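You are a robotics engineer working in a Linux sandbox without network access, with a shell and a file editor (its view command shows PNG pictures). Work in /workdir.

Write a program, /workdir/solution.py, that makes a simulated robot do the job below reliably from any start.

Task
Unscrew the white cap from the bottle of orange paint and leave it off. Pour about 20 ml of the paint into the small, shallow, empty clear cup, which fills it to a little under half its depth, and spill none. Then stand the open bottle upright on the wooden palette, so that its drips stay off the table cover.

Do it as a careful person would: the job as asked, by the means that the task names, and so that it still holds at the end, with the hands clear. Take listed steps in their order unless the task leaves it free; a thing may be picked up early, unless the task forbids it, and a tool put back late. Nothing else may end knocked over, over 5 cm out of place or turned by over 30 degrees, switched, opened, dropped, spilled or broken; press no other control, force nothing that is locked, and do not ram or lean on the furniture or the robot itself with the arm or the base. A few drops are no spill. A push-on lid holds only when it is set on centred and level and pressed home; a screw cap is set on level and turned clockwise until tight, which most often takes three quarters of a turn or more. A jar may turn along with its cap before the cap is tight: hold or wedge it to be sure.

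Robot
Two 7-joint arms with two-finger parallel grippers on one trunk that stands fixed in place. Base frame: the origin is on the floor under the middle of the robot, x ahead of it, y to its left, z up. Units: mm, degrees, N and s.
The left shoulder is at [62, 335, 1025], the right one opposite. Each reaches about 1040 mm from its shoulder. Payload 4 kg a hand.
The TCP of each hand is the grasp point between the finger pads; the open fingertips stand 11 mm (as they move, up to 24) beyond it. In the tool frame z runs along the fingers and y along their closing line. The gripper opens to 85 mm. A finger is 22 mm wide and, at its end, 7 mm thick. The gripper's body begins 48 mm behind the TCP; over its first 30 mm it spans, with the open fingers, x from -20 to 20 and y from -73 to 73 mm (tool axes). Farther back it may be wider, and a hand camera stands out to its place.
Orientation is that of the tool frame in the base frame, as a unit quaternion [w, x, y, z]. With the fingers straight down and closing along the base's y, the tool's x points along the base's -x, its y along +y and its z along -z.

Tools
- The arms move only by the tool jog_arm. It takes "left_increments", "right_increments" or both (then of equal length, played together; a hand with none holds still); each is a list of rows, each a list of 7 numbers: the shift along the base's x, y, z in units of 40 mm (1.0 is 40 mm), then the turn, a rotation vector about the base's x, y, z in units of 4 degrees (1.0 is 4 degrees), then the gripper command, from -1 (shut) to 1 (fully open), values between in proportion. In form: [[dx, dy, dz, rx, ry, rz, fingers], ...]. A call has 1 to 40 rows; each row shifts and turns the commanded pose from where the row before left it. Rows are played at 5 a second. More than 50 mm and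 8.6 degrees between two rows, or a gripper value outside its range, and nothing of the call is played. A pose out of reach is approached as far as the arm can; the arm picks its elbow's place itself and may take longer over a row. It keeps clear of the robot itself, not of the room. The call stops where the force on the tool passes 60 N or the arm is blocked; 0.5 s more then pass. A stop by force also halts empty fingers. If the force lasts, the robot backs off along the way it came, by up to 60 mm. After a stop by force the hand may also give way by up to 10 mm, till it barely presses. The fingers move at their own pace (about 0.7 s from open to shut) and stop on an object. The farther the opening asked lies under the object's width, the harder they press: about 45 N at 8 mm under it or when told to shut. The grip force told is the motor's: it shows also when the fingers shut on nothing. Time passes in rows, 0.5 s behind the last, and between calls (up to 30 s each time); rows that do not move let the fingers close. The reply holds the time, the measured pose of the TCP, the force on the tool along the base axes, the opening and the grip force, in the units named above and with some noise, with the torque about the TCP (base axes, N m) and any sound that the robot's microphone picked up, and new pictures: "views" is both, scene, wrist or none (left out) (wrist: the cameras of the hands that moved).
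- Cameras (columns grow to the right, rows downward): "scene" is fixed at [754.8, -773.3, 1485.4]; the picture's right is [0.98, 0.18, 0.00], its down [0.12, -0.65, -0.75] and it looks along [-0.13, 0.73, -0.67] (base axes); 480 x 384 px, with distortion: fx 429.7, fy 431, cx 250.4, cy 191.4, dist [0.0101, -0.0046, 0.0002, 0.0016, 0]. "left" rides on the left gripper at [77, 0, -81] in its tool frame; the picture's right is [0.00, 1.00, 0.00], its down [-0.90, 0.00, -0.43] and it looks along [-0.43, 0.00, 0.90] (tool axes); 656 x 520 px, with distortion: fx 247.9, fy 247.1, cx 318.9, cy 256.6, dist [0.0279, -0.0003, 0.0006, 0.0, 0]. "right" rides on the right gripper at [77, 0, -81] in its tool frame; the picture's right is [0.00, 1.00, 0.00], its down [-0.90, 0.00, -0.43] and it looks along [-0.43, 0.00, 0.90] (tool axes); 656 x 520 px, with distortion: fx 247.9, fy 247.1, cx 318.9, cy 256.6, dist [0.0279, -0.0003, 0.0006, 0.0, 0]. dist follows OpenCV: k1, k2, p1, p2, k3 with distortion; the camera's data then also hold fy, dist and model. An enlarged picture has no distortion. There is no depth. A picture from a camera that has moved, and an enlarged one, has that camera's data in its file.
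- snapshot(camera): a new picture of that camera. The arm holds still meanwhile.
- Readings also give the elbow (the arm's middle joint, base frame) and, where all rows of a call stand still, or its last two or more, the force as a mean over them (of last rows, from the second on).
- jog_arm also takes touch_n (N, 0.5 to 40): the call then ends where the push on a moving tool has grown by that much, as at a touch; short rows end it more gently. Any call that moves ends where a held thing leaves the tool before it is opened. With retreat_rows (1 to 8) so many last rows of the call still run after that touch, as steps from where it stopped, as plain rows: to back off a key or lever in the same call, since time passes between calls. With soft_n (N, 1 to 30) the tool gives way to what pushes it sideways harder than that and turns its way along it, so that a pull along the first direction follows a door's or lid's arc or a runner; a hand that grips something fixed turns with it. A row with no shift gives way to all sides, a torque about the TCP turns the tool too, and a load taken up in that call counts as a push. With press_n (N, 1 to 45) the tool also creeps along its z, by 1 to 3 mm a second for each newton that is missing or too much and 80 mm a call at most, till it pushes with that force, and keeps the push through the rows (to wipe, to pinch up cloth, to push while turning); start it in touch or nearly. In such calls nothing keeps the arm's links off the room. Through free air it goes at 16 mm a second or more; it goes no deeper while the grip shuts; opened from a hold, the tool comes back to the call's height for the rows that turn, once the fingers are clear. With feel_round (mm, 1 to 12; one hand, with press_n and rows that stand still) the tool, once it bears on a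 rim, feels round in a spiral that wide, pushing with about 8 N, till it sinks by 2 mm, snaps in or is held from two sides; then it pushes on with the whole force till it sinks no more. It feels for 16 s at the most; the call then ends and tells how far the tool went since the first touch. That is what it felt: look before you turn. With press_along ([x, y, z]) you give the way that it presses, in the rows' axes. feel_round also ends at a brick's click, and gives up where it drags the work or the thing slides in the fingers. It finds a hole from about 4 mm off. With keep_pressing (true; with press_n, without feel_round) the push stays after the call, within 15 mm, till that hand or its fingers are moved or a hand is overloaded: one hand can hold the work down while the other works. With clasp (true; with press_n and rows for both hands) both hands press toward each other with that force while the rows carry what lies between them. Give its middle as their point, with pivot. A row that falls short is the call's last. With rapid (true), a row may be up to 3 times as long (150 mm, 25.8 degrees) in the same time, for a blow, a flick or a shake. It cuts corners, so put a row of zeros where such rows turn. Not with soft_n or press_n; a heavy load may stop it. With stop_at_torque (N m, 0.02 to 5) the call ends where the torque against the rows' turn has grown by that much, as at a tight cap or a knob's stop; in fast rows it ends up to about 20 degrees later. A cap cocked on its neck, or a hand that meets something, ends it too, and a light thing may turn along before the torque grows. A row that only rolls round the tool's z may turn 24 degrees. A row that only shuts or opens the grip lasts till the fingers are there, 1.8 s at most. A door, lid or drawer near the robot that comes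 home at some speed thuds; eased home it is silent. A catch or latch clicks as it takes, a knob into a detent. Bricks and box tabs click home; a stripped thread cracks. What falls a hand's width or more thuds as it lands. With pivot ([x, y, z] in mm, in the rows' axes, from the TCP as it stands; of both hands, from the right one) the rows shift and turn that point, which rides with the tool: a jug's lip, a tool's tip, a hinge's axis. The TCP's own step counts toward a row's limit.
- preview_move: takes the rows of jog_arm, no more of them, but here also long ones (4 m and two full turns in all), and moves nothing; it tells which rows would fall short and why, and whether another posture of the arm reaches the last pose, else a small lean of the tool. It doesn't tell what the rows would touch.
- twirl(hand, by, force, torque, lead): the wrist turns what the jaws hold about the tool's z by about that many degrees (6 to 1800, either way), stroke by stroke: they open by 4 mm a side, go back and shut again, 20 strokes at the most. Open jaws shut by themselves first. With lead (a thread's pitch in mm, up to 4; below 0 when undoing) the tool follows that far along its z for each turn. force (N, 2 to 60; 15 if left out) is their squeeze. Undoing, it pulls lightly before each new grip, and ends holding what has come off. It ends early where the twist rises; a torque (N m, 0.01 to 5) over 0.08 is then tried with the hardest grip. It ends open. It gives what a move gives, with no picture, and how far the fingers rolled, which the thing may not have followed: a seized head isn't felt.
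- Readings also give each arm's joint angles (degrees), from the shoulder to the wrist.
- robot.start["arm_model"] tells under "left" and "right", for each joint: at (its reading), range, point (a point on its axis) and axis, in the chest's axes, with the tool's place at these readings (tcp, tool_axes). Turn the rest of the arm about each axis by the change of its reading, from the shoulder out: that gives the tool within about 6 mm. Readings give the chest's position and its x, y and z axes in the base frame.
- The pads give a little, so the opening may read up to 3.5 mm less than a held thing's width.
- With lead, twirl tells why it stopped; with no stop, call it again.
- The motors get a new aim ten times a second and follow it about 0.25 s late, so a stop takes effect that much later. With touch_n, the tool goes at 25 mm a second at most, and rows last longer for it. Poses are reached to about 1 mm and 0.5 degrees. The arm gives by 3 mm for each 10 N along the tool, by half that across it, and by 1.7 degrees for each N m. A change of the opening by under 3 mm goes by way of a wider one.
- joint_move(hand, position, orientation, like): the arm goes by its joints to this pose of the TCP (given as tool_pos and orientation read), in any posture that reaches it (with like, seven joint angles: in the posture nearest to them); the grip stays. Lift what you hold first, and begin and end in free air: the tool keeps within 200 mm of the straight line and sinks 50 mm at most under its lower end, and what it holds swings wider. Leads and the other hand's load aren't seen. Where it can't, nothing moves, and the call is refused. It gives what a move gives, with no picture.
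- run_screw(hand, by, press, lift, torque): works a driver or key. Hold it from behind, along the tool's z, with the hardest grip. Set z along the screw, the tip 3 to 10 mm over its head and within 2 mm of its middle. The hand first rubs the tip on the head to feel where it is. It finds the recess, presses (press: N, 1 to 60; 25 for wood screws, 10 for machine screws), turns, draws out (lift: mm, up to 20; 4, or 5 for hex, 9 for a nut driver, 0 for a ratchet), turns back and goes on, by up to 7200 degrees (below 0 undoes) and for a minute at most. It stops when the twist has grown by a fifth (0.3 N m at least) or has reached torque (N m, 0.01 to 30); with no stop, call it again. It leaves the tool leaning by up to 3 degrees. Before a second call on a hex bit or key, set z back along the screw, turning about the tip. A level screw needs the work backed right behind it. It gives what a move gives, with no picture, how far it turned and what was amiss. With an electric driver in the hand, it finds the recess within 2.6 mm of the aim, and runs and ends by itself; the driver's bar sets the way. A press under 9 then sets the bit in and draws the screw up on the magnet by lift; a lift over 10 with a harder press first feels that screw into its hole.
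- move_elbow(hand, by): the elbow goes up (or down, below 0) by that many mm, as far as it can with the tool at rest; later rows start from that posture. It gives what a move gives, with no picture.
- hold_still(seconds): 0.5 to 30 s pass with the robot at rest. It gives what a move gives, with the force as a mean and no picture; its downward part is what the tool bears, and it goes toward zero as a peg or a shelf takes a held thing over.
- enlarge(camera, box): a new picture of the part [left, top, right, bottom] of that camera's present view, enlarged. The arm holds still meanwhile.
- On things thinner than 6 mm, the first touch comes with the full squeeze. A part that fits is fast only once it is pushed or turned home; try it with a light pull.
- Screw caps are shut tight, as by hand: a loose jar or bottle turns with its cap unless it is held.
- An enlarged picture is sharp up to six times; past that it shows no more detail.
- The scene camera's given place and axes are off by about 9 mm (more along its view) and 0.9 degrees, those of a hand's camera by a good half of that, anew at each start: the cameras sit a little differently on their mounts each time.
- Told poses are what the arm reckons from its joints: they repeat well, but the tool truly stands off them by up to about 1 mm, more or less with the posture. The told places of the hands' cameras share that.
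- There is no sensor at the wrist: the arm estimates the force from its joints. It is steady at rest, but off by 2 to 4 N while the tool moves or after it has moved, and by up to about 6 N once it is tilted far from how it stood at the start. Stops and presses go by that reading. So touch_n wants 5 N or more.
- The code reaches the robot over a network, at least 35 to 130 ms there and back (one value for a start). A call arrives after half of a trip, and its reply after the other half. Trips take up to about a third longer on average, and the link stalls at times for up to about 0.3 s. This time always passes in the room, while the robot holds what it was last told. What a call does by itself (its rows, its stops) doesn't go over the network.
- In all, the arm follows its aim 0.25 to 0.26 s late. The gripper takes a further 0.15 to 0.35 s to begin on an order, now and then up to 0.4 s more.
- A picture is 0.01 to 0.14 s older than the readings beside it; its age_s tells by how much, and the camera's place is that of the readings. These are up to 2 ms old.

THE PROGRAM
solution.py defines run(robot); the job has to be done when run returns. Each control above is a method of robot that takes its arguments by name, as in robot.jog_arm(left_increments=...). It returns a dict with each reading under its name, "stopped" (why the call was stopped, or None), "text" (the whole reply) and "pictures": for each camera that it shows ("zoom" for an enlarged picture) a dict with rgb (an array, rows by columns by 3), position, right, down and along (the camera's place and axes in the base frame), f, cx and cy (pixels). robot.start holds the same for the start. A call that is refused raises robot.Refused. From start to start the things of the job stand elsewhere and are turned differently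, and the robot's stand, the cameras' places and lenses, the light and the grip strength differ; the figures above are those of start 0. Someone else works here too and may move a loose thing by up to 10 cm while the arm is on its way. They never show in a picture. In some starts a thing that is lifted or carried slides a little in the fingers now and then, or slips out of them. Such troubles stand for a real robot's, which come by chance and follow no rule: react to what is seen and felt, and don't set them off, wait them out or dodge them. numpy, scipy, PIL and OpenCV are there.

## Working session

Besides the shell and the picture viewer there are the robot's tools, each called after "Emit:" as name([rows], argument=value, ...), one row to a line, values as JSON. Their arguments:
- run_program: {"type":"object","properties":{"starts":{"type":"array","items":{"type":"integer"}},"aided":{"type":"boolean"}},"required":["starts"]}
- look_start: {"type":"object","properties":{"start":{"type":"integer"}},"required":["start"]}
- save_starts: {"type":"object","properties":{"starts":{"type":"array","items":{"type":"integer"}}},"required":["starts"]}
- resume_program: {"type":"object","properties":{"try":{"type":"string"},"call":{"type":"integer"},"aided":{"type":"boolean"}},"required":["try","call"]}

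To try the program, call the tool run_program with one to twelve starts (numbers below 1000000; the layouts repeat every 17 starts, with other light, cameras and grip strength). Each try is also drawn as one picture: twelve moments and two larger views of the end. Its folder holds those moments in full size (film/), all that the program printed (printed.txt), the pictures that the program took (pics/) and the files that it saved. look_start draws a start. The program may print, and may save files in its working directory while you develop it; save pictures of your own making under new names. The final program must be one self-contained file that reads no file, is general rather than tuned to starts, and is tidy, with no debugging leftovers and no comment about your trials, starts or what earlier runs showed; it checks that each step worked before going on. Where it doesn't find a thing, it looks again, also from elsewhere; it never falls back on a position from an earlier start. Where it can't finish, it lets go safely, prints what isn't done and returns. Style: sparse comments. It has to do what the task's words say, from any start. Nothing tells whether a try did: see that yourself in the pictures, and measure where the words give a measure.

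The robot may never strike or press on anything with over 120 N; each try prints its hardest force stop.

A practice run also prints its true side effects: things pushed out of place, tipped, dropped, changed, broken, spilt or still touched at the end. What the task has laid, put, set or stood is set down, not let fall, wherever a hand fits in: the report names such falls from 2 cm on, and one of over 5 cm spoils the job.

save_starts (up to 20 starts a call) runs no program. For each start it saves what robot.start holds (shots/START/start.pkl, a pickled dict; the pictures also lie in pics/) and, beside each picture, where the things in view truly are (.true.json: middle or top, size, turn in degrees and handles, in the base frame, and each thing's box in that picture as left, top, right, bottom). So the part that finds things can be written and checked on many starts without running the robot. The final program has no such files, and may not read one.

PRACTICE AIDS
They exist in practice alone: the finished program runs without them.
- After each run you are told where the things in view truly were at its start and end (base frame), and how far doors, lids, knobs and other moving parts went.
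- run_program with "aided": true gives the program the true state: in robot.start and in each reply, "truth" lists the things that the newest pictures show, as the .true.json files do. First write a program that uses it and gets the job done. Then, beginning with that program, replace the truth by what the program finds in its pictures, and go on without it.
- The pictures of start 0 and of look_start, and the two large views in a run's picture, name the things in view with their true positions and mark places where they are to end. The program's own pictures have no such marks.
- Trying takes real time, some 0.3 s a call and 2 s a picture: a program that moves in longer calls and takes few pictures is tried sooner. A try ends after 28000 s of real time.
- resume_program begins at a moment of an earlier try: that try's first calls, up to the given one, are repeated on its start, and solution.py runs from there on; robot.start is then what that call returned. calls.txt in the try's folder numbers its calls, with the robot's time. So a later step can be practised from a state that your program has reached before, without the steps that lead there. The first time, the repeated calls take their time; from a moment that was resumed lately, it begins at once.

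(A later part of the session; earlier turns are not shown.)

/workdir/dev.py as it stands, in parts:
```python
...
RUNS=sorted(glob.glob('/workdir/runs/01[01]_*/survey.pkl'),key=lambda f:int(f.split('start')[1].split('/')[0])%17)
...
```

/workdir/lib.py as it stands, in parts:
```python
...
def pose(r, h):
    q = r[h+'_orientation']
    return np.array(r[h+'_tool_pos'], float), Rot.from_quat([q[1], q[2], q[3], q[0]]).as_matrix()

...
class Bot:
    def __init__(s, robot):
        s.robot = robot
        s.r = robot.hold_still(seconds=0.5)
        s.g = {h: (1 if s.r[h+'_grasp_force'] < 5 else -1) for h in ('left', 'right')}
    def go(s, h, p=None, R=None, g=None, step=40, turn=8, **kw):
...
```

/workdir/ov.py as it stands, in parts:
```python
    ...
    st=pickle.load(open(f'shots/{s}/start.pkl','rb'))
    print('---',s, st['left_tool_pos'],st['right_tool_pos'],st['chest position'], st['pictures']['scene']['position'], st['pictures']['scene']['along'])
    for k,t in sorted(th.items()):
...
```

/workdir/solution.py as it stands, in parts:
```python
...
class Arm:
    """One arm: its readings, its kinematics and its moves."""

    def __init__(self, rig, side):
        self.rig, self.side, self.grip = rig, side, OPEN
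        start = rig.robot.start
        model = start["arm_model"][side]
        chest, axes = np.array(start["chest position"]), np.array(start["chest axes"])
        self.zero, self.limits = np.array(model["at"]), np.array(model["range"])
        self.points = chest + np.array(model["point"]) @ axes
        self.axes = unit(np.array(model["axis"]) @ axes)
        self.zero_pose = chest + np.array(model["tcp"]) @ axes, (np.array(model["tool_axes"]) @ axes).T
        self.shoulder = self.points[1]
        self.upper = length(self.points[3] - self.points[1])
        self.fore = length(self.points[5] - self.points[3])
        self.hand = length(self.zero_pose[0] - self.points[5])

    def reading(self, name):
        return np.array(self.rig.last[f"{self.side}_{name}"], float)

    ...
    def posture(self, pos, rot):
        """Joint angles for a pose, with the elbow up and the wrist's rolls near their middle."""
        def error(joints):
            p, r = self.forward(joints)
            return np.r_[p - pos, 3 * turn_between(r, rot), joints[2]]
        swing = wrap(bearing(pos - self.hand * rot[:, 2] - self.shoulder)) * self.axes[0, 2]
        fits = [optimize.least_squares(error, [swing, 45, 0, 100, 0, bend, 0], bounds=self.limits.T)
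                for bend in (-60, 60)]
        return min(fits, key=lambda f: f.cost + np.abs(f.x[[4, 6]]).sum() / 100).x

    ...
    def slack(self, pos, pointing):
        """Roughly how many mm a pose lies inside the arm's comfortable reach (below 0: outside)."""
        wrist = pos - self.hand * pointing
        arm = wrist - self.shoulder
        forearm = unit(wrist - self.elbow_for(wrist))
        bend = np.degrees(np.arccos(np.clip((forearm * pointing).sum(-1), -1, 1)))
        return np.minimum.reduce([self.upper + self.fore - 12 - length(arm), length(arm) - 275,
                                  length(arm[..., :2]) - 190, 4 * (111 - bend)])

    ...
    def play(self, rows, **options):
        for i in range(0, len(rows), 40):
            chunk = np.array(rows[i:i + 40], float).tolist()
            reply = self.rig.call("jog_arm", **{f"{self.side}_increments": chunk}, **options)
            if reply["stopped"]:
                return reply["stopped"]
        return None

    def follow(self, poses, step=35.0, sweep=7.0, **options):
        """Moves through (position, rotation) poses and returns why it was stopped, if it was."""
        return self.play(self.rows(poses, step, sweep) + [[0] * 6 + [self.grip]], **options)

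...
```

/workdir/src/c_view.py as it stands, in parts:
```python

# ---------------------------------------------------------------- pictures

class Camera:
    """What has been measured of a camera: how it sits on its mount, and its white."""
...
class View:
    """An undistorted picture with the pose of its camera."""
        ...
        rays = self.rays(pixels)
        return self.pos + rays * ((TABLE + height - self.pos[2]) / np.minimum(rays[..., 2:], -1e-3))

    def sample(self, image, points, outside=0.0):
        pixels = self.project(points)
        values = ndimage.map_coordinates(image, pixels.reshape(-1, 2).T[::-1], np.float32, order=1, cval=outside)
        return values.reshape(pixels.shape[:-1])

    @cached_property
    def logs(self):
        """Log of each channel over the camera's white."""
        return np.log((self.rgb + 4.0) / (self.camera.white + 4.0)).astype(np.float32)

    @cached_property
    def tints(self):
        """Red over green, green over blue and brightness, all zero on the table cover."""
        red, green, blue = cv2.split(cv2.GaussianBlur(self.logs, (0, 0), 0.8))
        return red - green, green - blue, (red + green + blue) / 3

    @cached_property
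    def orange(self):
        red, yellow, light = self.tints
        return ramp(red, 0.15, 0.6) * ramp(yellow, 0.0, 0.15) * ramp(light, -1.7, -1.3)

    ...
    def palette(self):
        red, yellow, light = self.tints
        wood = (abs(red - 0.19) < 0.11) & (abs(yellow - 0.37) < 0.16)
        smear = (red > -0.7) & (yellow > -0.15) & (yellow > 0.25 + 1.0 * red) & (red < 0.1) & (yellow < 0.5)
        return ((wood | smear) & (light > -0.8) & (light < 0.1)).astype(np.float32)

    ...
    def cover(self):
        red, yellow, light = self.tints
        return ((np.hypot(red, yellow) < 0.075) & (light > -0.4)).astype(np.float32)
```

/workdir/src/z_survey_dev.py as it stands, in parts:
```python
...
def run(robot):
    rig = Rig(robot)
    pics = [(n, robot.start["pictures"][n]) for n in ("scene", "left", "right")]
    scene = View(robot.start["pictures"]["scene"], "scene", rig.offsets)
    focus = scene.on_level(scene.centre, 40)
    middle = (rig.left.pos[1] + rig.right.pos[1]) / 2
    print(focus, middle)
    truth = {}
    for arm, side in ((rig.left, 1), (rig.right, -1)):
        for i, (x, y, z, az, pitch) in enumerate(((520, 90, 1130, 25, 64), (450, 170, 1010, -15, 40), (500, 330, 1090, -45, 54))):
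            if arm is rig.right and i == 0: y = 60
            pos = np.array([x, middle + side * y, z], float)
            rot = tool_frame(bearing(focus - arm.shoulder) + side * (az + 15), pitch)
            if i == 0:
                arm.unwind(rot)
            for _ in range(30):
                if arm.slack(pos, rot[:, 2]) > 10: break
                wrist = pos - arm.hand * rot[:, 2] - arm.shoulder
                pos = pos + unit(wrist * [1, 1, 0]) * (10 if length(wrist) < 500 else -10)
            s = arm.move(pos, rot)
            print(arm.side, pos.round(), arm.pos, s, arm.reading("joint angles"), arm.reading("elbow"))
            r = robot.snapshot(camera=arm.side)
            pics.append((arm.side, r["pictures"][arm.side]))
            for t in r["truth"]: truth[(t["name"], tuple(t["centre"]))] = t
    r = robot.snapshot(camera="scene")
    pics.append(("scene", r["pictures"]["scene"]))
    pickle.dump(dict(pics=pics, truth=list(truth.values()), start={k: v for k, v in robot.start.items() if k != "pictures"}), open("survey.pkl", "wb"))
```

View /workdir/m.png

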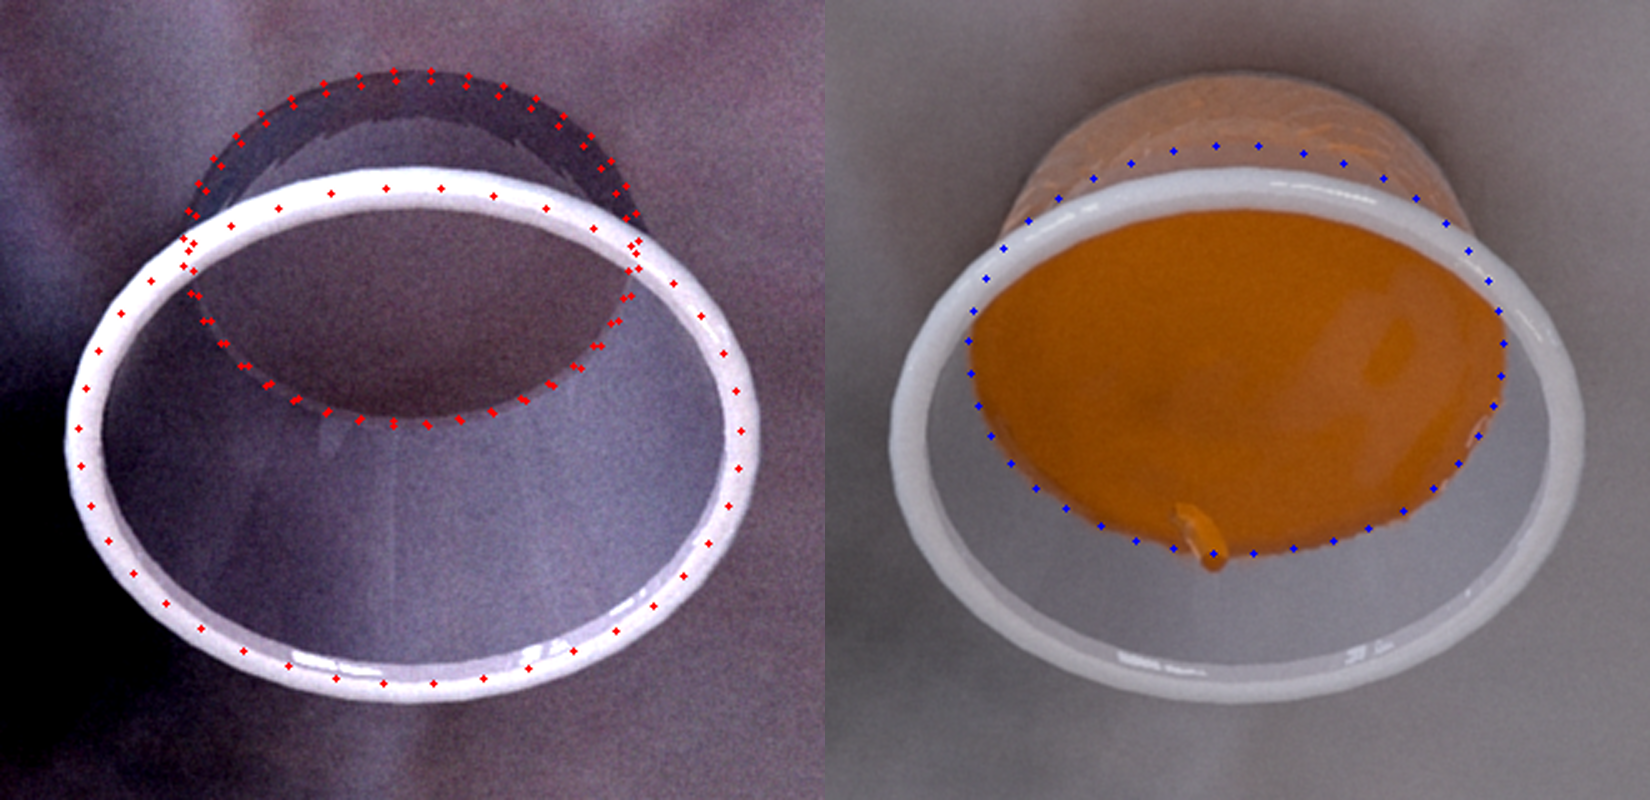

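```bash
cd /workdir && for s in 010_start17 010_start24 011_start10 011_start14 010_start4; do echo $s; head -8 runs/$s/printed.txt | cut -c1-200; done; python3 -c "
from dev import *
for f in RUNS:
    d=pickle.load(open(f,'rb')); s=d['start']; print(s['left_tool_pos'],s['right_tool_pos'],s['left_joint angles'],s['right_joint angles'])
print(s['arm_model'])
"
```

```text
010_start17
[639.90542373  27.2320904  800.        ] -82.75
left [ 520.    7. 1130.] [ 520.2    7.2 1130. ] None [ 84.9  37.4  79.1  68.7 -25.   77.9 -28.4] [  93.1   72.  1354.9]
left [ 450.   87. 1010.] [ 450.5   87.3 1009.9] None [108.8   2.6  77.2 138.3  -8.9  -9.    4.6] [  62.   302.9 1444.9]
left [ 500.  247. 1090.] [ 499.9  248.3 1090.2] None [103.9 -30.7  87.  103.    5.8  52.5  45.4] [ 121.1  530.1 1389.9]
right [ 520. -143. 1130.] [ 520.2 -143.3 1129.6] None [ 88.   22.   81.8  87.  -14.7  65.2 -16.5] [  76.9 -167.  1413. ]
right [ 479. -259. 1010.] [ 480.3 -259.9 1009.5] None [138.7  -2.1 158.4 137.5 -84.9  36.5 122.9] [  82. -325. 1445.]
right [ 500. -413. 1090.] [ 499.6 -412.4 1089.7] None [118.3 -19.3 146.6  89.6 -26.4  76.5  98.2] [ 139.1 -441.  1423.1]
010_start24
[ 451.72513632 -448.17510994  800.        ] -241.4
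left [ 520. -151. 1130.] [ 520.4 -151.7 1130. ] None [ 76.   40.1  60.7  52.3 -31.6  76.9  -7.3] [ 135.1   65.1 1343.1]
left [ 450.  -71. 1010.] [ 450.4  -70.5 1010.4] None [ 56.5  17.2  29.5 119.  -92.5  32.8 110.7] [ 134.9  227.1 1426.1]
left [ 500.   89. 1090.] [ 499.7   89.1 1090.4] None [ 33.6  23.3  39.4  84.5 -50.5  85.8 105.5] [ 205.1  242.  1409.9]
right [ 520. -301. 1130.] [ 520.4 -300.8 1129.8] None [ -2.7  16.3 -31.4  80.1  34.4  84.5 -87.9] [ 175.1 -342.2 1429.9]
right [ 500. -416. 1010.] [ 499.7 -416.  1009.6] None [ -23.9    1.6  -19.4  137.6  131.8   13.1 -140.1] [  67.1 -339.  1445. ]
right [ 500. -571. 1090.] [ 499.8 -571.6 1090.7] None [ -82.5   17.4  -46.7   94.4  160.6  -52.4 -117.8] [  68.1 -451.  1428.1]
011_start10
[ 425.45353837 -407.64658107  800.        ] -262.75
left [ 520. -173. 1130.] [ 520.5 -173.  1128.9] None [ 76.6  45.6  71.1  46.9 -42.6  82.4  -5.2] [ 139.9   36.  1315. ]
left [ 450.  -93. 1010.] [ 449.1  -92.  1010.3] None [ 65.3  19.4  37.3 117.6 -94.3  33.5 108.7] [ 126.   201.8 1420. ]
left [ 500.   67. 1090.] [ 500.5   67.8 1090. ] None [ 39.4  25.2  45.3  83.5 -53.2  87.  105.3] [ 206.   219.1 1403.9]
right [ 520. -323. 1130.] [ 520.3 -322.  1129.6] None [-25.1  18.7 -57.8  83.2  41.1  84.  -85.6] [ 174.  -392.8 1425.1]
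right [ 507. -451. 1010.] [ 507.3 -452.5 1009.4] None [ -88.4   19.6  -82.5  134.7  121.9   18.7 -110.9] [  53.1 -466.  1423.2]
right [ 500. -593. 1090.] [ 499.1 -593.4 1090.1] None [ -75.6   19.4  -35.    89.5  156.1  -58.8 -107.6] [  87.9 -464.  1423.1]
011_start14
[469.64425238  19.63827139 800.        ] -46.85000000000001
left [ 520.   43. 1130.] [ 519.3   42.5 1129.9] None [ 86.7  28.6  75.3  78.  -19.2  68.8 -18.9] [  82.1  124.1 1391. ]
left [ 459.  120. 1010.] [ 460.   120.6 1010.3] None [ 144.9   -1.2  132.8  138.2 -106.9   19.7  125.6] [  73.   318.9 1446.1]
left [ 500.  283. 1090.] [ 499.7  283.6 1089.6] None [128.8 -13.9 142.5  96.7 -29.1  69.4  92. ] [ 134.   395.1 1434.1]
right [ 520. -107. 1130.] [ 520.1 -106.3 1130. ] None [166.9 -17.  119.3  85.7  34.9  69.  -51.4] [ 178.  -342.  1428.9]
right [ 460. -219. 1010.] [ 460.4 -219.9 1010.5] None [140.9  -2.  158.1 137.3 -80.   40.9 123.1] [  80.9 -324.  1445.1]
right [ 500. -377. 1090.] [ 499.8 -377.4 1089.3] None [122.7 -20.6 145.5  88.  -24.7  78.8 100.6] [ 153.2 -443.  1419.9]
010_start4
[601.10373444 -23.96065775 800.        ] 49.3
left [ 520.  139. 1130.] [ 520.8  140.  1129.8] None [ 89.2  23.5  85.2  87.4 -18.2  65.1 -12. ] [  73.9  156.9 1407.8]
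left [ 480.  222. 1010.] [ 479.4  222.  1009.6] None [141.6  -1.4 152.7 137.9 -89.3  31.9 122. ] [  76.9  321.  1446. ]
left [ 500.  379. 1090.] [ 500.6  379.7 1090.6] None [122.4 -17.4 147.8  91.4 -27.6  75.5  97.3] [ 139.9  424.  1427. ]
right [ 520.  -11. 1130.] [ 519.9  -10.9 1130.4] None [ 85.9  37.9  82.2  70.  -27.6  77.7 -24.4] [  90.1  -67.9 1352.9]
right [ 459. -116. 1010.] [ 458.6 -116.2 1009.6] None [ 95.2  46.4 116.3 139.6 -96.9  68.4  96.7] [  45.9  -21.1 1311.1]
right [ 500. -281. 1090.] [ 500.5 -281.4 1090. ] None [ 43.7  25.1  87.3 100.7 -59.2  91.6 110.9] [ 200.9 -211.  1402.9]
[445.9, 113.0, 1103.4] [466.6, -278.5, 1036.2] [10.3, 20.2, -28.8, 73.7, 9.7, 88.4, 142.2] [-39.0, 32.2, -75.1, 89.6, 31.3, 82.3, 142.0]
[424.9, 176.6, 1132.4] [507.2, -195.6, 1050.3] [4.0, 12.7, -24.6, 77.4, 5.3, 91.0, 152.1] [-16.2, 32.3, -57.7, 76.8, 26.9, 85.1, 140.5]
[436.9, 144.4, 1135.9] [402.4, -221.9, 1110.3] [4.9, 17.1, -30.8, 72.2, 8.7, 92.9, 145.9] [-18.1, 9.3, -42.1, 87.0, 6.2, 86.0, 156.0]
[427.4, 171.9, 1090.9] [452.8, -300.9, 1109.3] [-5.2, 15.4, -37.9, 83.7, 9.5, 84.0, 147.3] [-45.2, 34.4, -89.6, 81.0, 34.6, 97.1, 140.6]
[488.6, 239.9, 1034.9] [437.4, -141.3, 1109.5] [-30.9, 38.2, -77.5, 84.6, 37.2, 86.5, 133.9] [-2.8, 19.7, -43.2, 76.3, 13.3, 89.1, 141.1]
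[510.6, 186.9, 1045.6] [469.1, -274.0, 1054.4] [-8.0, 28.4, -42.3, 76.7, 18.9, 81.8, 146.6] [-37.4, 30.9, -73.7, 86.4, 29.7, 84.9, 143.2]
[435.6, 148.0, 1100.6] [406.4, -214.0, 1123.8] [2.7, 17.0, -32.3, 79.0, 9.1, 86.5, 145.6] [-15.6, 10.3, -41.5, 83.6, 6.8, 88.8, 154.4]
[374.2, -39.3, 1087.4] [313.8, -443.5, 1132.9] [52.8, 23.8, 5.5, 68.5, -2.2, 87.8, 132.3] [-112.5, -15.7, -64.9, 93.9, -14.3, 92.9, -132.3]
[428.5, 166.6, 1096.4] [425.0, -175.8, 1100.1] [-8.2, 17.1, -44.1, 81.9, 11.8, 85.7, 144.5] [-7.8, 15.3, -40.9, 82.7, 10.0, 85.7, 147.2]
[452.2, 84.0, 1047.6] [443.0, -315.2, 1103.2] [18.7, 23.0, -20.2, 78.9, 7.9, 79.5, 141.1] [-48.7, 25.3, -78.0, 83.9, 24.7, 90.3, 152.1]
[375.0, -34.6, 1052.4] [389.5, -490.9, 1138.9] [53.8, 23.9, 7.5, 74.8, -3.0, 81.5, 133.4] [-1.1, 7.2, 29.8, 82.5, -3.6, 91.3, -149.4]
[370.6, -65.7, 1139.4] [430.9, -579.5, 1114.6] [54.4, 27.2, 5.3, 53.7, -2.4, 99.2, 129.9] [-10.6, 19.8, 35.8, 72.6, -11.4, 91.1, -135.4]
[459.9, -11.0, 1139.4] [392.0, -489.2, 1134.6] [26.6, 34.3, -33.8, 46.3, 18.8, 103.3, 128.9] [1.3, 7.4, 32.2, 83.2, -4.0, 90.5, -149.3]
[430.4, 162.0, 1094.8] [489.8, -236.4, 1035.3] [-4.2, 16.7, -39.1, 81.7, 10.5, 85.3, 145.4] [-26.4, 31.4, -63.8, 84.4, 28.2, 81.6, 141.9]
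[434.8, 152.1, 1136.7] [388.9, -245.8, 1106.8] [4.4, 16.2, -29.7, 73.1, 8.0, 92.8, 147.1] [122.8, -22.9, 82.6, 93.3, 22.7, 89.7, 139.2]
[414.4, 198.8, 1073.9] [436.4, -142.7, 1090.1] [-7.9, 12.1, -34.9, 90.0, 7.0, 80.1, 152.4] [3.7, 17.6, -31.8, 80.1, 9.2, 84.9, 144.9]
[431.9, 159.9, 1090.9] [394.4, -236.0, 1110.3] [-4.3, 17.3, -39.6, 81.8, 10.7, 84.8, 144.7] [-43.7, 17.6, -78.5, 88.3, 17.2, 88.2, 145.2]
{'left': {'at': [-4.34, 17.3, -39.62, 81.83, 10.66, 84.84, 144.73], 'range': [[-175.0, 175.0], [-126.0, 126.0], [-175.0, 175.0], [2.0, 145.0], [-175.0, 175.0], [-117.0, 117.0], [-175.0, 175.0]], 'point': [[60.0, 330.0, -128.4], [59.6, 335.4, 0.0], [121.5, 346.4, 200.9], [180.4, 346.0, 402.9], [346.9, 221.7, 385.2], [433.2, 161.1, 375.6], [432.4, 160.3, 208.1]], 'axis': [[0.0, 0.0, -1.0], [-0.0756, 0.9971, 0.0], [0.2965, 0.0225, 0.9548], [0.5489, 0.8141, -0.1896], [0.8157, -0.5712, -0.0909], [0.5732, 0.8194, -0.0054], [-0.004, -0.0038, -1.0]], 'slides': [False, False, False, False, False, False, False], 'tcp': [431.9, 159.8, 66.1], 'tool_axes': [[-1.0, -0.0052, 0.004], [-0.0052, 1.0, -0.0038], [-0.004, -0.0038, -1.0]]}, 'right': {'at': [-43.68, 17.56, -78.55, 88.32, 17.2, 88.19, 145.2], 'range': [[-175.0, 175.0], [-126.0, 126.0], [-175.0, 175.0], [2.0, 145.0], [-175.0, 175.0], [-117.0, 117.0], [-175.0, 175.0]], 'point': [[60.0, -330.0, -128.4], [56.3, -333.9, 0.0], [97.8, -382.3, 200.6], [140.3, -421.2, 403.0], [307.7, -297.0, 398.3], [394.5, -236.3, 394.9], [394.3, -236.1, 227.4]], 'axis': [[0.0, 0.0, 1.0], [0.6907, 0.7232, 0.0], [-0.2182, 0.2084, -0.9534], [-0.5386, 0.7889, 0.2958], [-0.8199, -0.5717, 0.0319], [-0.572, 0.8203, 0.0001], [0.0003, 0.0, 1.0]], 'slides': [False, False, False, False, False, False, False], 'tcp': [394.3, -236.1, 85.4], 'tool_axes': [[-1.0, -0.0014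, 0.0003], [-0.0014, 1.0, 0.0], [-0.0003, 0.0, -1.0]]}}
```

```bash
cd /workdir && cat > src/a_head.py <<'E'
"""Unscrew the paint bottle, pour 20 ml into the portion cup and stand the bottle on the palette.

The right hand holds the bottle from the side and carries it just above the table. The left hand
takes the cap off and keeps watch with its camera. Units: mm, degrees, ml.
"""
import itertools
from functools import cached_property

import cv2
import numpy as np
from scipy import ndimage, optimize, sparse
from scipy.sparse import csgraph
from scipy.spatial.transform import Rotation

TABLE = 760.0
BOTTLE_RADIUS, BOTTLE_HEIGHT = 31.5, 138.0
NECK_RADIUS, CAP_WIDTH, CAP_FOOT = 20.5, 49.0, 123.0
CUP_RIM, CUP_HEIGHT = 29.5, 27.5
CUP_FLOOR, CUP_FLOOR_RADIUS, CUP_FLARE = 1.2, 21.0, 0.243
PALETTE_AREA, PALETTE_THICKNESS = 48000.0, 4.0
WANTED = 20.0

GRIP_HEIGHT, GRIP_AHEAD, GRIP_PITCH = 74.0, 4.0, 6.0
CAP_GRIP_HEIGHT = 146.0
CARRY_HEIGHT = 16.0
STAND_OFF = 82.0

UP = np.array([0.0, 0.0, 1.0])
OPEN, SHUT = 1.0, -1.0
CAMERA_MOUNT, CAMERA_DIP = np.array([77.0, 0.0, -81.0]), 25.5


class Trouble(Exception):
    pass


# ---------------------------------------------------------------- geometry

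def heading(az):
    a = np.radians(az)
    return np.stack([np.cos(a), np.sin(a), np.zeros_like(a)], axis=-1)


def slant(az, rise):
    rise = np.radians(rise)[..., None]
    return heading(az) * np.cos(rise) + UP * np.sin(rise)


def circle(count):
    return heading(np.arange(count) * 360.0 / count)


def bearing(v):
    return np.degrees(np.arctan2(v[..., 1], v[..., 0]))


def wrap(angle):
    return (angle + 180.0) % 360.0 - 180.0


def length(v):
    return np.sqrt(np.einsum("...i,...i", v, v))


def unit(v):
    return v / length(v)[..., None]


def ramp(value, low, high):
    return np.clip((value - low) / (high - low), 0, 1)


def least(*values):
    return np.min(np.broadcast_arrays(*values), axis=0)


def above(place, height):
    place = np.asarray(place, float)
    return np.stack(np.broadcast_arrays(place[..., 0], place[..., 1], TABLE + height), axis=-1)


def lattice(centre, span, step):
    offsets = np.arange(-span, span + 1e-6, step)
    return np.asarray(centre)[:2] + np.stack(np.meshgrid(offsets, offsets), -1).reshape(-1, 2)


def turn(rotvec):
    return Rotation.from_rotvec(np.radians(rotvec)).as_matrix()


def turn_between(start, end):
    return np.degrees(Rotation.from_matrix(end @ start.T).as_rotvec())


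def tool_frame(az, pitch):
    """Fingers pointing along az and down by pitch, closing level, with the camera on top."""
    y, z = np.broadcast_arrays(heading(az - 90.0), slant(az, -pitch))
    return np.stack([np.cross(y, z), y, z], axis=-1)


def climb(score, start, steps):
    """The best point near start, and its score."""
    start = np.asarray(start, float)
    simplex = np.vstack([start, start + np.diag(steps)])
    fit = optimize.minimize(lambda x: -score(x), start, method="Nelder-Mead",
                            options={"initial_simplex": simplex, "xatol": 0.1, "fatol": 1e-3})
    return fit.x, -fit.fun
E
cat > src/b_arm.py <<'E'


# ---------------------------------------------------------------- arms

def hand_balls(pos, rot, opening):
    """Balls (x, y, z, radius) that together enclose a hand and its wrist."""
    half = opening / 2
    pairs = [(0, half + 5, 8, 12), (0, half + 6, -12, 12), (0, half + 17, -35, 18), (0, 52, -62, 18),
             (0, 52, -85, 18), (55, 25, -155, 26)]
    balls = np.array(pairs + [(x, -y, z, r) for x, y, z, r in pairs] + [
        (0, 0, -75, 28), (-35, 0, -103, 20), (80, 0, -100, 20), (0, 0, -125, 40), (0, 0, -170, 47),
        (0, 0, -215, 47), (0, 0, -260, 47), (0, 0, -310, 56)], float)
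    return with_radius(pos[..., None, :] + balls[:, :3] @ np.swapaxes(rot, -1, -2), balls[:, 3])


def with_radius(centres, radius):
    return np.concatenate([centres, np.broadcast_to(radius, centres.shape[:-1])[..., None]], axis=-1)


def balls_along(start, end, count, radius):
    share = np.linspace(0, 1, count)[:, None]
    return with_radius(start[..., None, :] * (1 - share) + end[..., None, :] * share, radius)


def gap_between(balls, others):
    gaps = [(length(balls[..., :3] - other[:3]) - balls[..., 3]).min(-1) - other[3] for other in others.reshape(-1, 4)]
    return np.min(gaps, axis=0)


class Arm:
    """One arm: its readings, its kinematics and its moves."""

    def __init__(self, rig, side):
        self.rig, self.side, self.grip = rig, side, OPEN
        start = rig.robot.start
        model = start["arm_model"][side]
        chest, axes = np.array(start["chest position"]), np.array(start["chest axes"])
        self.zero, self.limits = np.array(model["at"]), np.array(model["range"])
        self.points = chest + np.array(model["point"]) @ axes
        self.axes = unit(np.array(model["axis"]) @ axes)
        self.zero_pose = chest + np.array(model["tcp"]) @ axes, (np.array(model["tool_axes"]) @ axes).T
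        self.shoulder = self.points[1]
        self.upper = length(self.points[3] - self.points[1])
        self.fore = length(self.points[5] - self.points[3])
        self.hand = length(self.zero_pose[0] - self.points[5])

    def reading(self, name):
        return np.array(self.rig.last[f"{self.side}_{name}"], float)

    @property
    def pos(self):
        return self.reading("tool_pos")

    @property
    def rot(self):
        return Rotation.from_quat(np.roll(self.reading("orientation"), -1)).as_matrix()

    def holds(self, width):
        return self.reading("grasp_force") > 3 and -5.5 < self.reading("opening") - width < 3

    def forward(self, joints):
        pos, rot = self.zero_pose
        steps = turn(self.axes * (joints - self.zero)[:, None])
        for point, step in zip(self.points[::-1], steps[::-1]):
            pos, rot = point + step @ (pos - point), step @ rot
        return pos, rot

    def posture(self, pos, rot):
        """Joint angles for a pose, with the elbow up and the wrist's rolls near their middle."""
        def error(joints):
            p, r = self.forward(joints)
            return np.r_[p - pos, 3 * turn_between(r, rot), joints[2]]
        swing = wrap(bearing(pos - self.hand * rot[:, 2] - self.shoulder)) * self.axes[0, 2]
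        fits = [optimize.least_squares(error, [swing, 45, 0, 100, 0, bend, 0], bounds=self.limits.T)
                for bend in (-60, 60)]
        return min(fits, key=lambda f: f.cost + np.abs(f.x[[4, 6]]).sum() / 100).x

    def wrist_and_elbow(self, pos, rot):
        wrist = pos - self.hand * rot[..., 2]
        arm = wrist - self.shoulder
        span = length(arm)[..., None]
        along = (span ** 2 + self.upper ** 2 - self.fore ** 2) / (2 * span)
        rise = np.sqrt(np.maximum(self.upper ** 2 - along ** 2, 0))
        arm = arm / span
        return wrist, self.shoulder + along * arm + rise * unit(UP - arm[..., 2:] * arm)

    def balls(self, pos, rot, opening=85):
        return np.concatenate([hand_balls(pos, rot, opening), balls_along(*self.wrist_and_elbow(pos, rot), 5, 60)], -2)

    def slack(self, pos, rot):
        """Roughly how many mm a pose lies inside the arm's comfortable reach (below 0: outside)."""
        wrist, elbow = self.wrist_and_elbow(pos, rot)
        arm = wrist - self.shoulder
        bend = np.degrees(np.arccos(np.clip((unit(wrist - elbow) * rot[..., 2]).sum(-1), -1, 1)))
        return least(self.upper + self.fore - 8 - length(arm), length(arm) - 275,
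                     length(arm[..., :2]) - 190, 4 * (112 - bend))

    def play(self, rows, **options):
        for i in range(0, len(rows), 40):
            chunk = np.array(rows[i:i + 40], float).tolist()
            stopped = self.rig.call("jog_arm", **{f"{self.side}_increments": chunk}, **options)["stopped"]
            if stopped:
                return stopped
        return None

    def follow(self, poses, step=30.0, sweep=7.0, **options):
        """Moves through (position, rotation) poses and returns why it was stopped, if it was."""
        pos, rot, rows = self.pos, self.rot, []
        for goal, facing in poses:
            shift, swing = goal - pos, turn_between(rot, facing)
            count = int(np.ceil(max(length(shift) / step, length(swing) / sweep, 1)))
            rows += [[*shift / count / 40, *swing / count / 4, self.grip]] * count
            pos, rot = goal, facing
        return self.play(rows + [[0] * 6 + [self.grip]], **options)

    def move(self, pos, rot=None, **options):
        return self.follow([(pos, self.rot if rot is None else rot)], **options)

    def is_at(self, pos, rot):
        return length(self.pos - pos) < 4 and length(turn_between(self.rot, rot)) < 2.5

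    def go(self, pos, rot=None, **options):
        """A move that has to arrive."""
        rot = self.rot if rot is None else rot
        for _ in range(2):
            stopped = self.move(pos, rot, **options)
            if self.is_at(pos, rot):
                return
            if stopped:
                break
        raise Trouble(f"the {self.side} hand did not get where it should: {stopped or 'out of reach'}")

    def swing(self, pos, rot):
        """Goes to a pose in free air by the joints, into a posture with room to work in."""
        try:
            self.rig.call("joint_move", hand=self.side, position=pos.tolist(), like=self.posture(pos, rot).tolist(),
                          orientation=np.roll(Rotation.from_matrix(rot).as_quat(), 1).tolist())
        except self.rig.robot.Refused:
            self.move(pos, rot)

    def fly(self, pos, rot):
        """Goes straight to a pose in free air, and changes posture if the joints run out."""
        self.roll_toward(rot)
        if not self.move(pos, rot) and not self.is_at(pos, rot):
            self.swing(pos, rot)
        if not self.is_at(pos, rot):
            self.go(pos, rot)

    def roll_toward(self, rot, last_joint=0.0, period=360):
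        """Rolls the hand toward a rotation, the way round that brings the last joint nearest an angle."""
        here, now = self.rot, self.reading("joint angles")[6]
        z, y = here[:, 2], here[:, 1]
        roll = np.degrees(np.arctan2(np.cross(y, rot[:, 1]) @ z, y @ rot[:, 1])) + period * np.arange(-2, 3)
        joint = now + roll * np.sign(self.axes[6] @ self.zero_pose[1][:, 2])
        roll = roll[np.argmin(abs(joint - last_joint) + 1000 * (abs(joint) > 168))]
        if abs(roll) > 60 or period < 360:
            count = int(abs(roll) // 18) + 1
            self.play([[0, 0, 0, *z * roll / count / 4, self.grip]] * count + [[0] * 6 + [self.grip]])

    def raise_elbow(self):
        sag = self.wrist_and_elbow(self.pos, self.rot)[1][2] - self.reading("elbow")[2]
        if sag > 70:
            self.rig.call("move_elbow", hand=self.side, by=float(sag - 10))

    def open_to(self, width):
        self.grip = width / 42.5 - 1
        self.play([[0] * 6 + [self.grip]] * 2)


class Rig:
    """The robot with its latest readings, its arms and its cameras."""

    def __init__(self, robot):
        self.robot, self.last = robot, robot.start
        self.left, self.right = Arm(self, "left"), Arm(self, "right")
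        self.cameras = {name: Camera(name) for name in ("scene", "left", "right")}

    def call(self, name, **arguments):
        reply = getattr(self.robot, name)(**arguments)
        if "left_tool_pos" in reply:
            self.last = reply
        return reply

    def wait(self, seconds):
        self.call("hold_still", seconds=seconds)

    def look(self, camera):
        return View(self.call("snapshot", camera=camera)["pictures"][camera], self.cameras[camera])

    def zoom(self, camera, box):
        return View(self.call("enlarge", camera=camera, box=box)["pictures"]["zoom"], self.cameras[camera])
E
python3 - <<'E'
s=open('src/c_view.py').read()
a=s.index("    @cached_property\n    def logs"); b=s.index("    @cached_property\n    def orange")
s=s[:a]+'''    @cached_property
    def tints(self):
        """Logs of red over green, of green over blue and of brightness, all zero on the table cover."""
        logs = np.log((self.rgb + 4.0) / (self.camera.white + 4.0)).astype(np.float32)
        red, green, blue = cv2.split(cv2.GaussianBlur(logs, (0, 0), 0.8))
        return red - green, green - blue, (red + green + blue) / 3

'''+s[b:]
s=s.replace("yellow > 0.25 + 1.0 * red","yellow > 0.25 + red")
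open('src/c_view.py','w').write(s)
E
cat > src/e_find.py <<'E'


# ---------------------------------------------------------------- finding things

def outline(*corners):
    """Points (radius, height, slope of the normal) along a turned profile, from its foot upward."""
    corners = np.array(corners, float)
    sides = np.diff(corners, axis=0)
    slopes = np.degrees(np.arctan2(-sides[:, 0], sides[:, 1]))
    points = []
    for i, (corner, side, slope) in enumerate(zip(corners, sides, slopes)):
        if i:
            points += [(*corner, s) for s in np.arange(min(slopes[i - 1], slope), max(slopes[i - 1], slope), 4.0)]
        if abs(slope) < 90:
            points += [(*corner + side * t, slope) for t in np.arange(2, length(side), 4) / length(side)]
    return np.array(points)


BODY = outline((0, 0), (29.5, 0), (BOTTLE_RADIUS, 3), (BOTTLE_RADIUS, 104), (29, 110), (22, 120))
NECK = outline((NECK_RADIUS, 122), (NECK_RADIUS, BOTTLE_HEIGHT), (0, BOTTLE_HEIGHT))


def edge_contrast(view, shape, foot, axis, gap):
    """How much more orange it is just inside than just outside the silhouette of a turned shape."""
    radius, height, slope = shape.T
    out, up = np.cos(np.radians(slope)), np.sin(np.radians(slope))
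    eye = view.pos - foot
    rise = (eye * axis).sum(-1, keepdims=True)
    toward = eye - rise * axis
    cos = (radius - up * (rise - height) / np.maximum(out, 1e-3)) / length(toward)[..., None]
    sin = np.sqrt(np.maximum(1 - cos ** 2, 0))
    toward, axis = unit(toward)[..., None, :], axis[..., None, :]
    total = 0.0
    for side in (-1, 1):
        radial = cos[..., None] * toward + side * sin[..., None] * np.cross(axis, toward)
        points = foot[..., None, :] + radius[:, None] * radial + height[:, None] * axis
        step = gap * (out[:, None] * radial + up[:, None] * axis)
        contrast = view.sample(view.orange, points - step, np.nan) - view.sample(view.orange, points + step, np.nan)
        total = total + np.nansum(contrast * (sin > 0), -1)
    return total / np.maximum(2 * (sin > 0).sum(-1), 1)


def best_views(scores, share=0.5):
    """Mean over the views that show a thing best; in the others it may be hidden."""
    ranked = np.sort(np.array(scores, float), axis=0)[::-1]
    return ranked[:int(np.ceil(share * len(ranked)))].mean(0)


def find_bottle(views, centre, span):
    def score(places, gap):
        return best_views([edge_contrast(v, BODY, above(places, 0), UP, gap) for v in views])

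    places = lattice(centre, span, 5)
    glow = best_views([np.maximum(*(v.sample(v.orange, above(places, h)) for h in (5, 85))) for v in views])
    places = places[np.argsort(-glow)[:3000]]
    place, _ = climb(lambda p: score(p, 4), places[np.argmax(score(places, 6))], [3, 3])
    return climb(lambda p: score(p, 2.5), place, [1, 1])


def rim_contrast(view, places, radius, height, sign, gap, enough=0.15):
    """How evenly a thin level ring stands out, brighter (sign 1) or darker (-1) than both its sides."""
    centres = above(places, height)[..., None, :]
    inner, rim, outer = (sign * view.sample(view.tints[2], centres + r * circle(24), np.nan)
                         for r in (radius - gap, radius, radius + gap))
    return np.nan_to_num(np.clip(np.minimum(rim - inner, rim - outer), -0.03, enough)).mean(-1)


def find_rim(views, places, radius, height, sign):
    def score(p, gap):
        return best_views([rim_contrast(v, p, radius, height, sign, gap) for v in views])

    return climb(lambda p: score(p, 5), places[np.argmax(score(places, 6))], [2, 2])


def find_cup(views, centre, span):
    """The clear cup: a bright rim with no shadow at its foot, as filled and lidded cups have."""
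    places = lattice(centre, span, 3.5)
    foot = above(places, 0)[:, None]
    clear = [np.median(v.sample(v.tints[2], foot + 48 * circle(5), -9), -1)
             - v.sample(v.tints[2], foot + 23 * circle(6), -99).min(-1) < 0.25 for v in views]
    return find_rim(views, np.vstack([places[best_views(clear) > 0.7], places[:1]]), CUP_RIM, CUP_HEIGHT, 1)


def find_glass(views, centre, span):
    return find_rim(views, lattice(centre, span, 4), 34, 150, -1)


def find_palette(views, centre, span):
    """A board with the table cover all round it; its quality is how well its area agrees."""
    places = above(lattice(centre, span, 15), PALETTE_THICKNESS)[:, None]
    seen = [v.sample(v.palette, places + 88 * circle(16)).mean(-1)
            * v.sample(v.cover, places + 170 * circle(16)).mean(-1) for v in views]
    places = lattice(places[np.argmax(best_views(seen, 0.4)), 0], 200, 5)
    board = best_views([v.sample(v.palette, above(places, PALETTE_THICKNESS)) for v in views], 0.4) > 0.6
    board = ndimage.binary_fill_holes(ndimage.binary_closing(board.reshape(81, 81), iterations=3))
    parts, _ = ndimage.label(ndimage.binary_opening(board, iterations=5))
    board = places[(parts == parts[40, 40]).ravel()]
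    return board.mean(0), 1 - abs(len(board) * 25 / PALETTE_AREA - 1)


# Each finder with the quality that it must reach and the shift that counts as a move.
FINDERS = {"bottle": (find_bottle, 0.25, 12), "cup": (find_cup, 0.05, 8),
           "glass": (find_glass, 0.06, 10), "palette": (find_palette, 0.65, 30)}


def held_bottle(pos, rot, seat):
    """Foot and axis of the bottle in a hand; seat is how far it sits ahead, aside, low and leaning."""
    ahead, aside, slide, lean = np.moveaxis(np.asarray(seat, float), -1, 0)
    level = rot @ tool_frame(0.0, GRIP_PITCH).T
    axis = slant(np.zeros_like(lean), 90 - lean) @ level.T
    grip = pos + np.stack([GRIP_AHEAD + ahead, aside, 0 * aside], -1) @ level.T
    return grip - axis * (GRIP_HEIGHT + slide)[..., None], axis


def find_seat(view, pos, rot, capped):
    shape = BODY if capped else np.vstack([BODY, NECK])

    def score(seats, gap):
        return edge_contrast(view, shape, *held_bottle(pos, rot, seats), gap) - (seats[..., 3] / 60) ** 2

    seats = np.array(list(itertools.product((-6, 0, 6), (0,), range(-6, 46, 3), range(-15, 16, 5))), float)
    seat, _ = climb(lambda s: score(s, 2), seats[np.argmax(score(seats, 3))], [2, 1, 2, 3])
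    return climb(lambda s: score(s, 1), seat, [1, 0.5, 1, 1.5])


def centre_rim(view, place):
    """The cup's place to a fraction of a millimetre, from an enlarged picture."""
    def score(p):
        inner, rim, outer = (view.sample(view.tints[2], above(p, CUP_HEIGHT) + (CUP_RIM + r) * circle(120))
                             for r in (-2.5, 0, 2.5))
        return (np.clip(rim - inner, -0.1, 0.3) + np.clip(rim - outer, -0.1, 0.3)).mean() / 2

    return climb(score, max(lattice(place, 6, 1.5), key=score), [0.7, 0.7])


def paint_in_cup(view, place):
    """Millilitres, from where the paint's surface meets the far wall of the cup."""
    far = heading(bearing(above(place, 0) - view.pos) + np.linspace(-75, 75, 60))
    depth = np.arange(0, 25, 0.1)
    radius = CUP_FLOOR_RADIUS + CUP_FLARE * depth
    edge = above(place, CUP_FLOOR + depth)[:, None] + radius[:, None, None] * far
    contrast = (view.sample(view.orange, edge - 0.8 * far) - view.sample(view.orange, edge + 0.8 * far)).mean(-1)
    if contrast.max() < 0.25:
        floor = above(place, CUP_FLOOR) + np.array([4, 9, 13, 17])[:, None, None] * far
        return 3 * view.sample(view.orange, floor).mean()
    weight = np.maximum(contrast - 0.7 * contrast.max(), 0)
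    volume = np.pi * depth * (CUP_FLOOR_RADIUS ** 2 + CUP_FLOOR_RADIUS * radius + radius ** 2) / 3000
    return weight @ volume / weight.sum()
E
cat > src/f_table.py <<'E'


# ---------------------------------------------------------------- free room

class Table:
    """The table top and how high things stand on it, carved from where the pictures show bare cover."""

    CELL, SPAN, LAYER, LAYERS = 5, 620, 10, 16
    LOOSE = {"bottle": (32, 141), "cup": (32, 30), "glass": (36, 152), "cap": (25, 18)}

    def __init__(self, views, centre):
        self.places = {}
        self.cells = lattice(centre, self.SPAN, self.CELL)
        self.shape = (2 * self.SPAN // self.CELL + 1,) * 2
        bare = [ndimage.distance_transform_edt(v.cover).astype(np.float32) for v in views]
        seen = np.array([v.sample(b, above(self.cells, 0), np.nan) for v, b in zip(views, bare)])
        top = (seen > 0).sum(0) >= np.maximum(3, 0.7 * np.isfinite(seen).sum(0))
        parts, count = ndimage.label(ndimage.binary_opening(top.reshape(self.shape), iterations=3))
        if not count:
            raise Trouble("the table is not to be seen")
        corners = cv2.convexHull(np.argwhere(parts == self.largest(parts))[:, ::-1].astype(np.int32))
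        top = cv2.fillConvexPoly(np.zeros(self.shape, np.uint8), corners, 1) > 0
        self.inset = self.CELL * (ndimage.distance_transform_edt(top) - ndimage.distance_transform_edt(~top))
        self.heights, solid = np.zeros(self.shape), top
        for height in self.LAYER * np.arange(1, self.LAYERS + 1):
            solid = ndimage.binary_dilation(solid) & (self.inset > 35)
            points = above(self.cells[solid.ravel()], height)
            free = sum(v.sample(b, points) * length(points - v.pos) / v.focal[0] > 2.5 for v, b in zip(views, bare))
            solid[solid] = free < (2 if height <= 50 else 1)
            self.heights[solid] = height
        parts, count = ndimage.label(solid)
        if count:
            self.heights[parts == self.largest(parts)] = np.inf
        self.forget(centre, 0)

    @staticmethod
    def largest(parts):
        return np.bincount(parts.ravel())[1:].argmax() + 1

    def forget(self, place, reach):
        """Takes a thing that is tracked by itself out of the carved heights."""
        parts, _ = ndimage.label(self.heights > 0)
        away = length(self.cells - place[:2]).reshape(self.shape)
        self.heights[np.isin(parts, parts[away < 0.7 * reach]) & (away < reach)] = 0
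        self.distances = np.array([self.CELL * ndimage.distance_transform_edt(self.heights <= self.LAYER * k)
                                   for k in range(self.LAYERS + 1)], np.float32)

    def cell(self, points):
        index = np.clip(np.rint((points[..., :2] - self.cells[0]) / self.CELL).astype(int), 0, self.shape[0] - 1)
        return index[..., 1], index[..., 0]

    def inside(self, points):
        return self.inset[self.cell(points)]

    def gap(self, balls, ignore=()):
        """The least distance from balls to anything that reaches up to their undersides."""
        under = balls[..., 2] - balls[..., 3] - TABLE
        layer = np.clip((under - 15) // self.LAYER, 0, self.LAYERS).astype(int)
        gaps = self.distances[(layer, *self.cell(balls))] - self.CELL / 2
        for name, (radius, height) in self.LOOSE.items():
            if name in self.places and name not in ignore:
                near = length(balls[..., :2] - self.places[name]) - radius
                gaps = np.where(under < height + 7, np.minimum(gaps, near), gaps)
        return (gaps - balls[..., 3]).min(-1)


# ---------------------------------------------------------------- planning
# A station is (x, y, az): where the upright bottle is, and which way the right hand points at it.

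BEARINGS = np.arange(-70.0, 111.0, 10.0)


def stations_at(places, bearings=BEARINGS):
    stations = np.empty(np.broadcast_shapes(np.shape(places)[:-1], np.shape(bearings)) + (3,))
    stations[..., :2], stations[..., 2] = np.asarray(places)[..., :2], bearings
    return stations


def grip_pose(stations, lift=0.0, back=0.0):
    az = stations[..., 2]
    return above(stations, GRIP_HEIGHT + lift) - (GRIP_AHEAD + back) * heading(az), tool_frame(az, GRIP_PITCH)


def pour_pose(cup, az, tilt, seat=(0, 0, 0, 0)):
    """The hand that has rolled the bottle to its left by tilt, with the lip over the cup from 50 degrees on."""
    rot = turn(-tilt * heading(az)) @ tool_frame(az, GRIP_PITCH)
    foot, axis = held_bottle(np.zeros(3), rot, seat)
    lip = foot + BOTTLE_HEIGHT * axis + NECK_RADIUS * slant(az + 90, -tilt)
    upright = grip_pose(pour_station(cup, az), CARRY_HEIGHT)[0]
    over = above(cup, 0) - 3 * heading(az + 90) - lip
    over[2] = upright[2] - 8 * ramp(tilt, 55, 75)
    return upright + (over - upright) * ramp(tilt, 0, 50), rot


def pour_station(cup, az):
    return stations_at(above(cup, 0) - STAND_OFF * heading(az + 90), az)


def toll(margin):
    return (30 / (np.maximum(margin, 0) + 2)) ** 2


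class Planner:
    """Chooses where the hands work and how the bottle gets there; margins are mm of room or reach."""

    STEP, SPAN = 12, 552
    SCALE = np.array([1, 1, 2.5])

    def __init__(self, table, left, right):
        self.table, self.left, self.right = table, left, right
        places = lattice(table.cells.mean(0), self.SPAN, self.STEP)
        stations = stations_at(places[:, None]).reshape(-1, 3)
        self.nodes = stations[(table.inside(stations) > 35) & (right.slack(*grip_pose(stations)) > -6)]
        index = np.rint((self.nodes - self.nodes[0]) / [self.STEP, self.STEP, 10])
        self.links = spatial.cKDTree(index).query_pairs(1.8, output_type="ndarray").T
        self.tree = spatial.cKDTree(self.nodes * self.SCALE)

    def hand_margin(self, pos, rot, opening):
        """The wrist stays near the table, which keeps it off the chairs."""
        return least(self.table.gap(hand_balls(pos, rot, opening), ("bottle",)), self.right.slack(pos, rot),
                     self.table.inside(pos - self.right.hand * rot[..., 2]) + 260)

    def carry_margin(self, stations):
        bottle = with_radius(above(stations, CARRY_HEIGHT + 32)[..., None, :], 32)
        return least(self.hand_margin(*grip_pose(stations, 5), 62), self.table.gap(bottle, ("bottle",)),
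                     self.table.inside(stations) - 40)

    def grasp_margin(self, stations):
        poses = [grip_pose(stations, lift, back) for lift, back in ((0, 0), (0, 35), (0, 70), (150, 70))]
        return least(*(self.hand_margin(*pose, 85) for pose in poses))

    def pour_margin(self, cup, az):
        margins = []
        for tilt in (0, 20, 40, 60, 80, 100):
            pos, rot = pour_pose(cup, az, tilt)
            foot, axis = held_bottle(pos, rot, np.zeros(4))
            bottle = balls_along(foot + 20 * axis, foot + 95 * axis, 4, 34)
            margins += [self.hand_margin(pos, rot, 62), self.table.gap(bottle, ("bottle",))]
        return min(margins)

    def route(self, start, goals, penalties):
        """The cheapest way from a station to one of several goals, as a list of stations."""
        margin = self.carry_margin(self.nodes)
        a, b = self.links[:, (margin[self.links] > -6).all(0)]
        cost = length((self.nodes[a] - self.nodes[b]) * self.SCALE) * (1 + (toll(margin[a]) + toll(margin[b])) / 2)
        graph = sparse.csr_matrix((cost, (a, b)), shape=(len(margin),) * 2)
        first = self.tree.query(start * self.SCALE)[1]
        costs, before = csgraph.dijkstra(graph, False, first, return_predecessors=True)
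        ends = self.tree.query(goals * self.SCALE)[1]
        totals = costs[ends] + penalties
        if not np.isfinite(totals.min()):
            raise Trouble("there is no clear way for the bottle")
        best = np.argmin(totals)
        path, node = [goals[best]], ends[best]
        while node >= 0:
            path.append(self.nodes[node])
            node = before[node]
        return self.straighten([start] + path[::-1])

    def straighten(self, path):
        def cost(a, b):
            span = length((b - a) * self.SCALE)
            return span * (1 + toll(self.carry_margin(np.linspace(a, b, int(span / 6) + 2))).mean())

        run = np.cumsum([0] + [cost(a, b) for a, b in zip(path, path[1:])])
        kept = [0]
        while kept[-1] < len(path) - 1:
            i = kept[-1]
            kept.append(next(j for j in range(len(path) - 1, i, -1) if cost(path[i], path[j]) <= run[j] - run[i] + 1))
        return np.array([path[i] for i in kept])

    @staticmethod
    def penalty(margin):
        return np.where(margin > 2, 150 * toll(margin), np.inf)

    def grasp(self):
        stations = stations_at(self.table.places["bottle"])
        return self.to_palette(None, stations, self.penalty(self.grasp_margin(stations)))[-1]

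    def to_uncap(self, start):
        goals = np.vstack([start, self.nodes])
        cap = above(goals, CAP_GRIP_HEIGHT)
        swept = with_radius(cap[:, None] + np.array([25, 90, 180])[:, None] * UP, [50, 75, 100])
        down = tool_frame(0.0, 90.0)
        margin = least(self.carry_margin(goals), self.table.gap(swept, ("bottle",)) - 10,
                       self.left.slack(cap, down), self.left.slack(cap + 90 * UP, down) + 10,
                       length(goals[:, :2] - self.table.places["palette"]) - 170)
        return self.route(start, goals, self.penalty(margin))

    def to_pour(self, start):
        cup = self.table.places["cup"]
        sides, margins = self.watch_poses(cup, CLOSE_UP)[2:]
        watch = [margins[abs(wrap(sides - az - 85)) < 55].max(initial=-1) for az in BEARINGS]
        margin = least([self.pour_margin(cup, az) for az in BEARINGS], watch)
        return self.route(start, pour_station(cup, BEARINGS), self.penalty(margin))

    def to_palette(self, start):
        palette = self.table.places["palette"]
        goals = stations_at(lattice(palette, 20, 20)[:, None]).reshape(-1, 3)
        return self.route(start, goals, self.penalty(self.grasp_margin(goals)) + 10 * length(goals[:, :2] - palette))
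E
```

```text
(no output)
```

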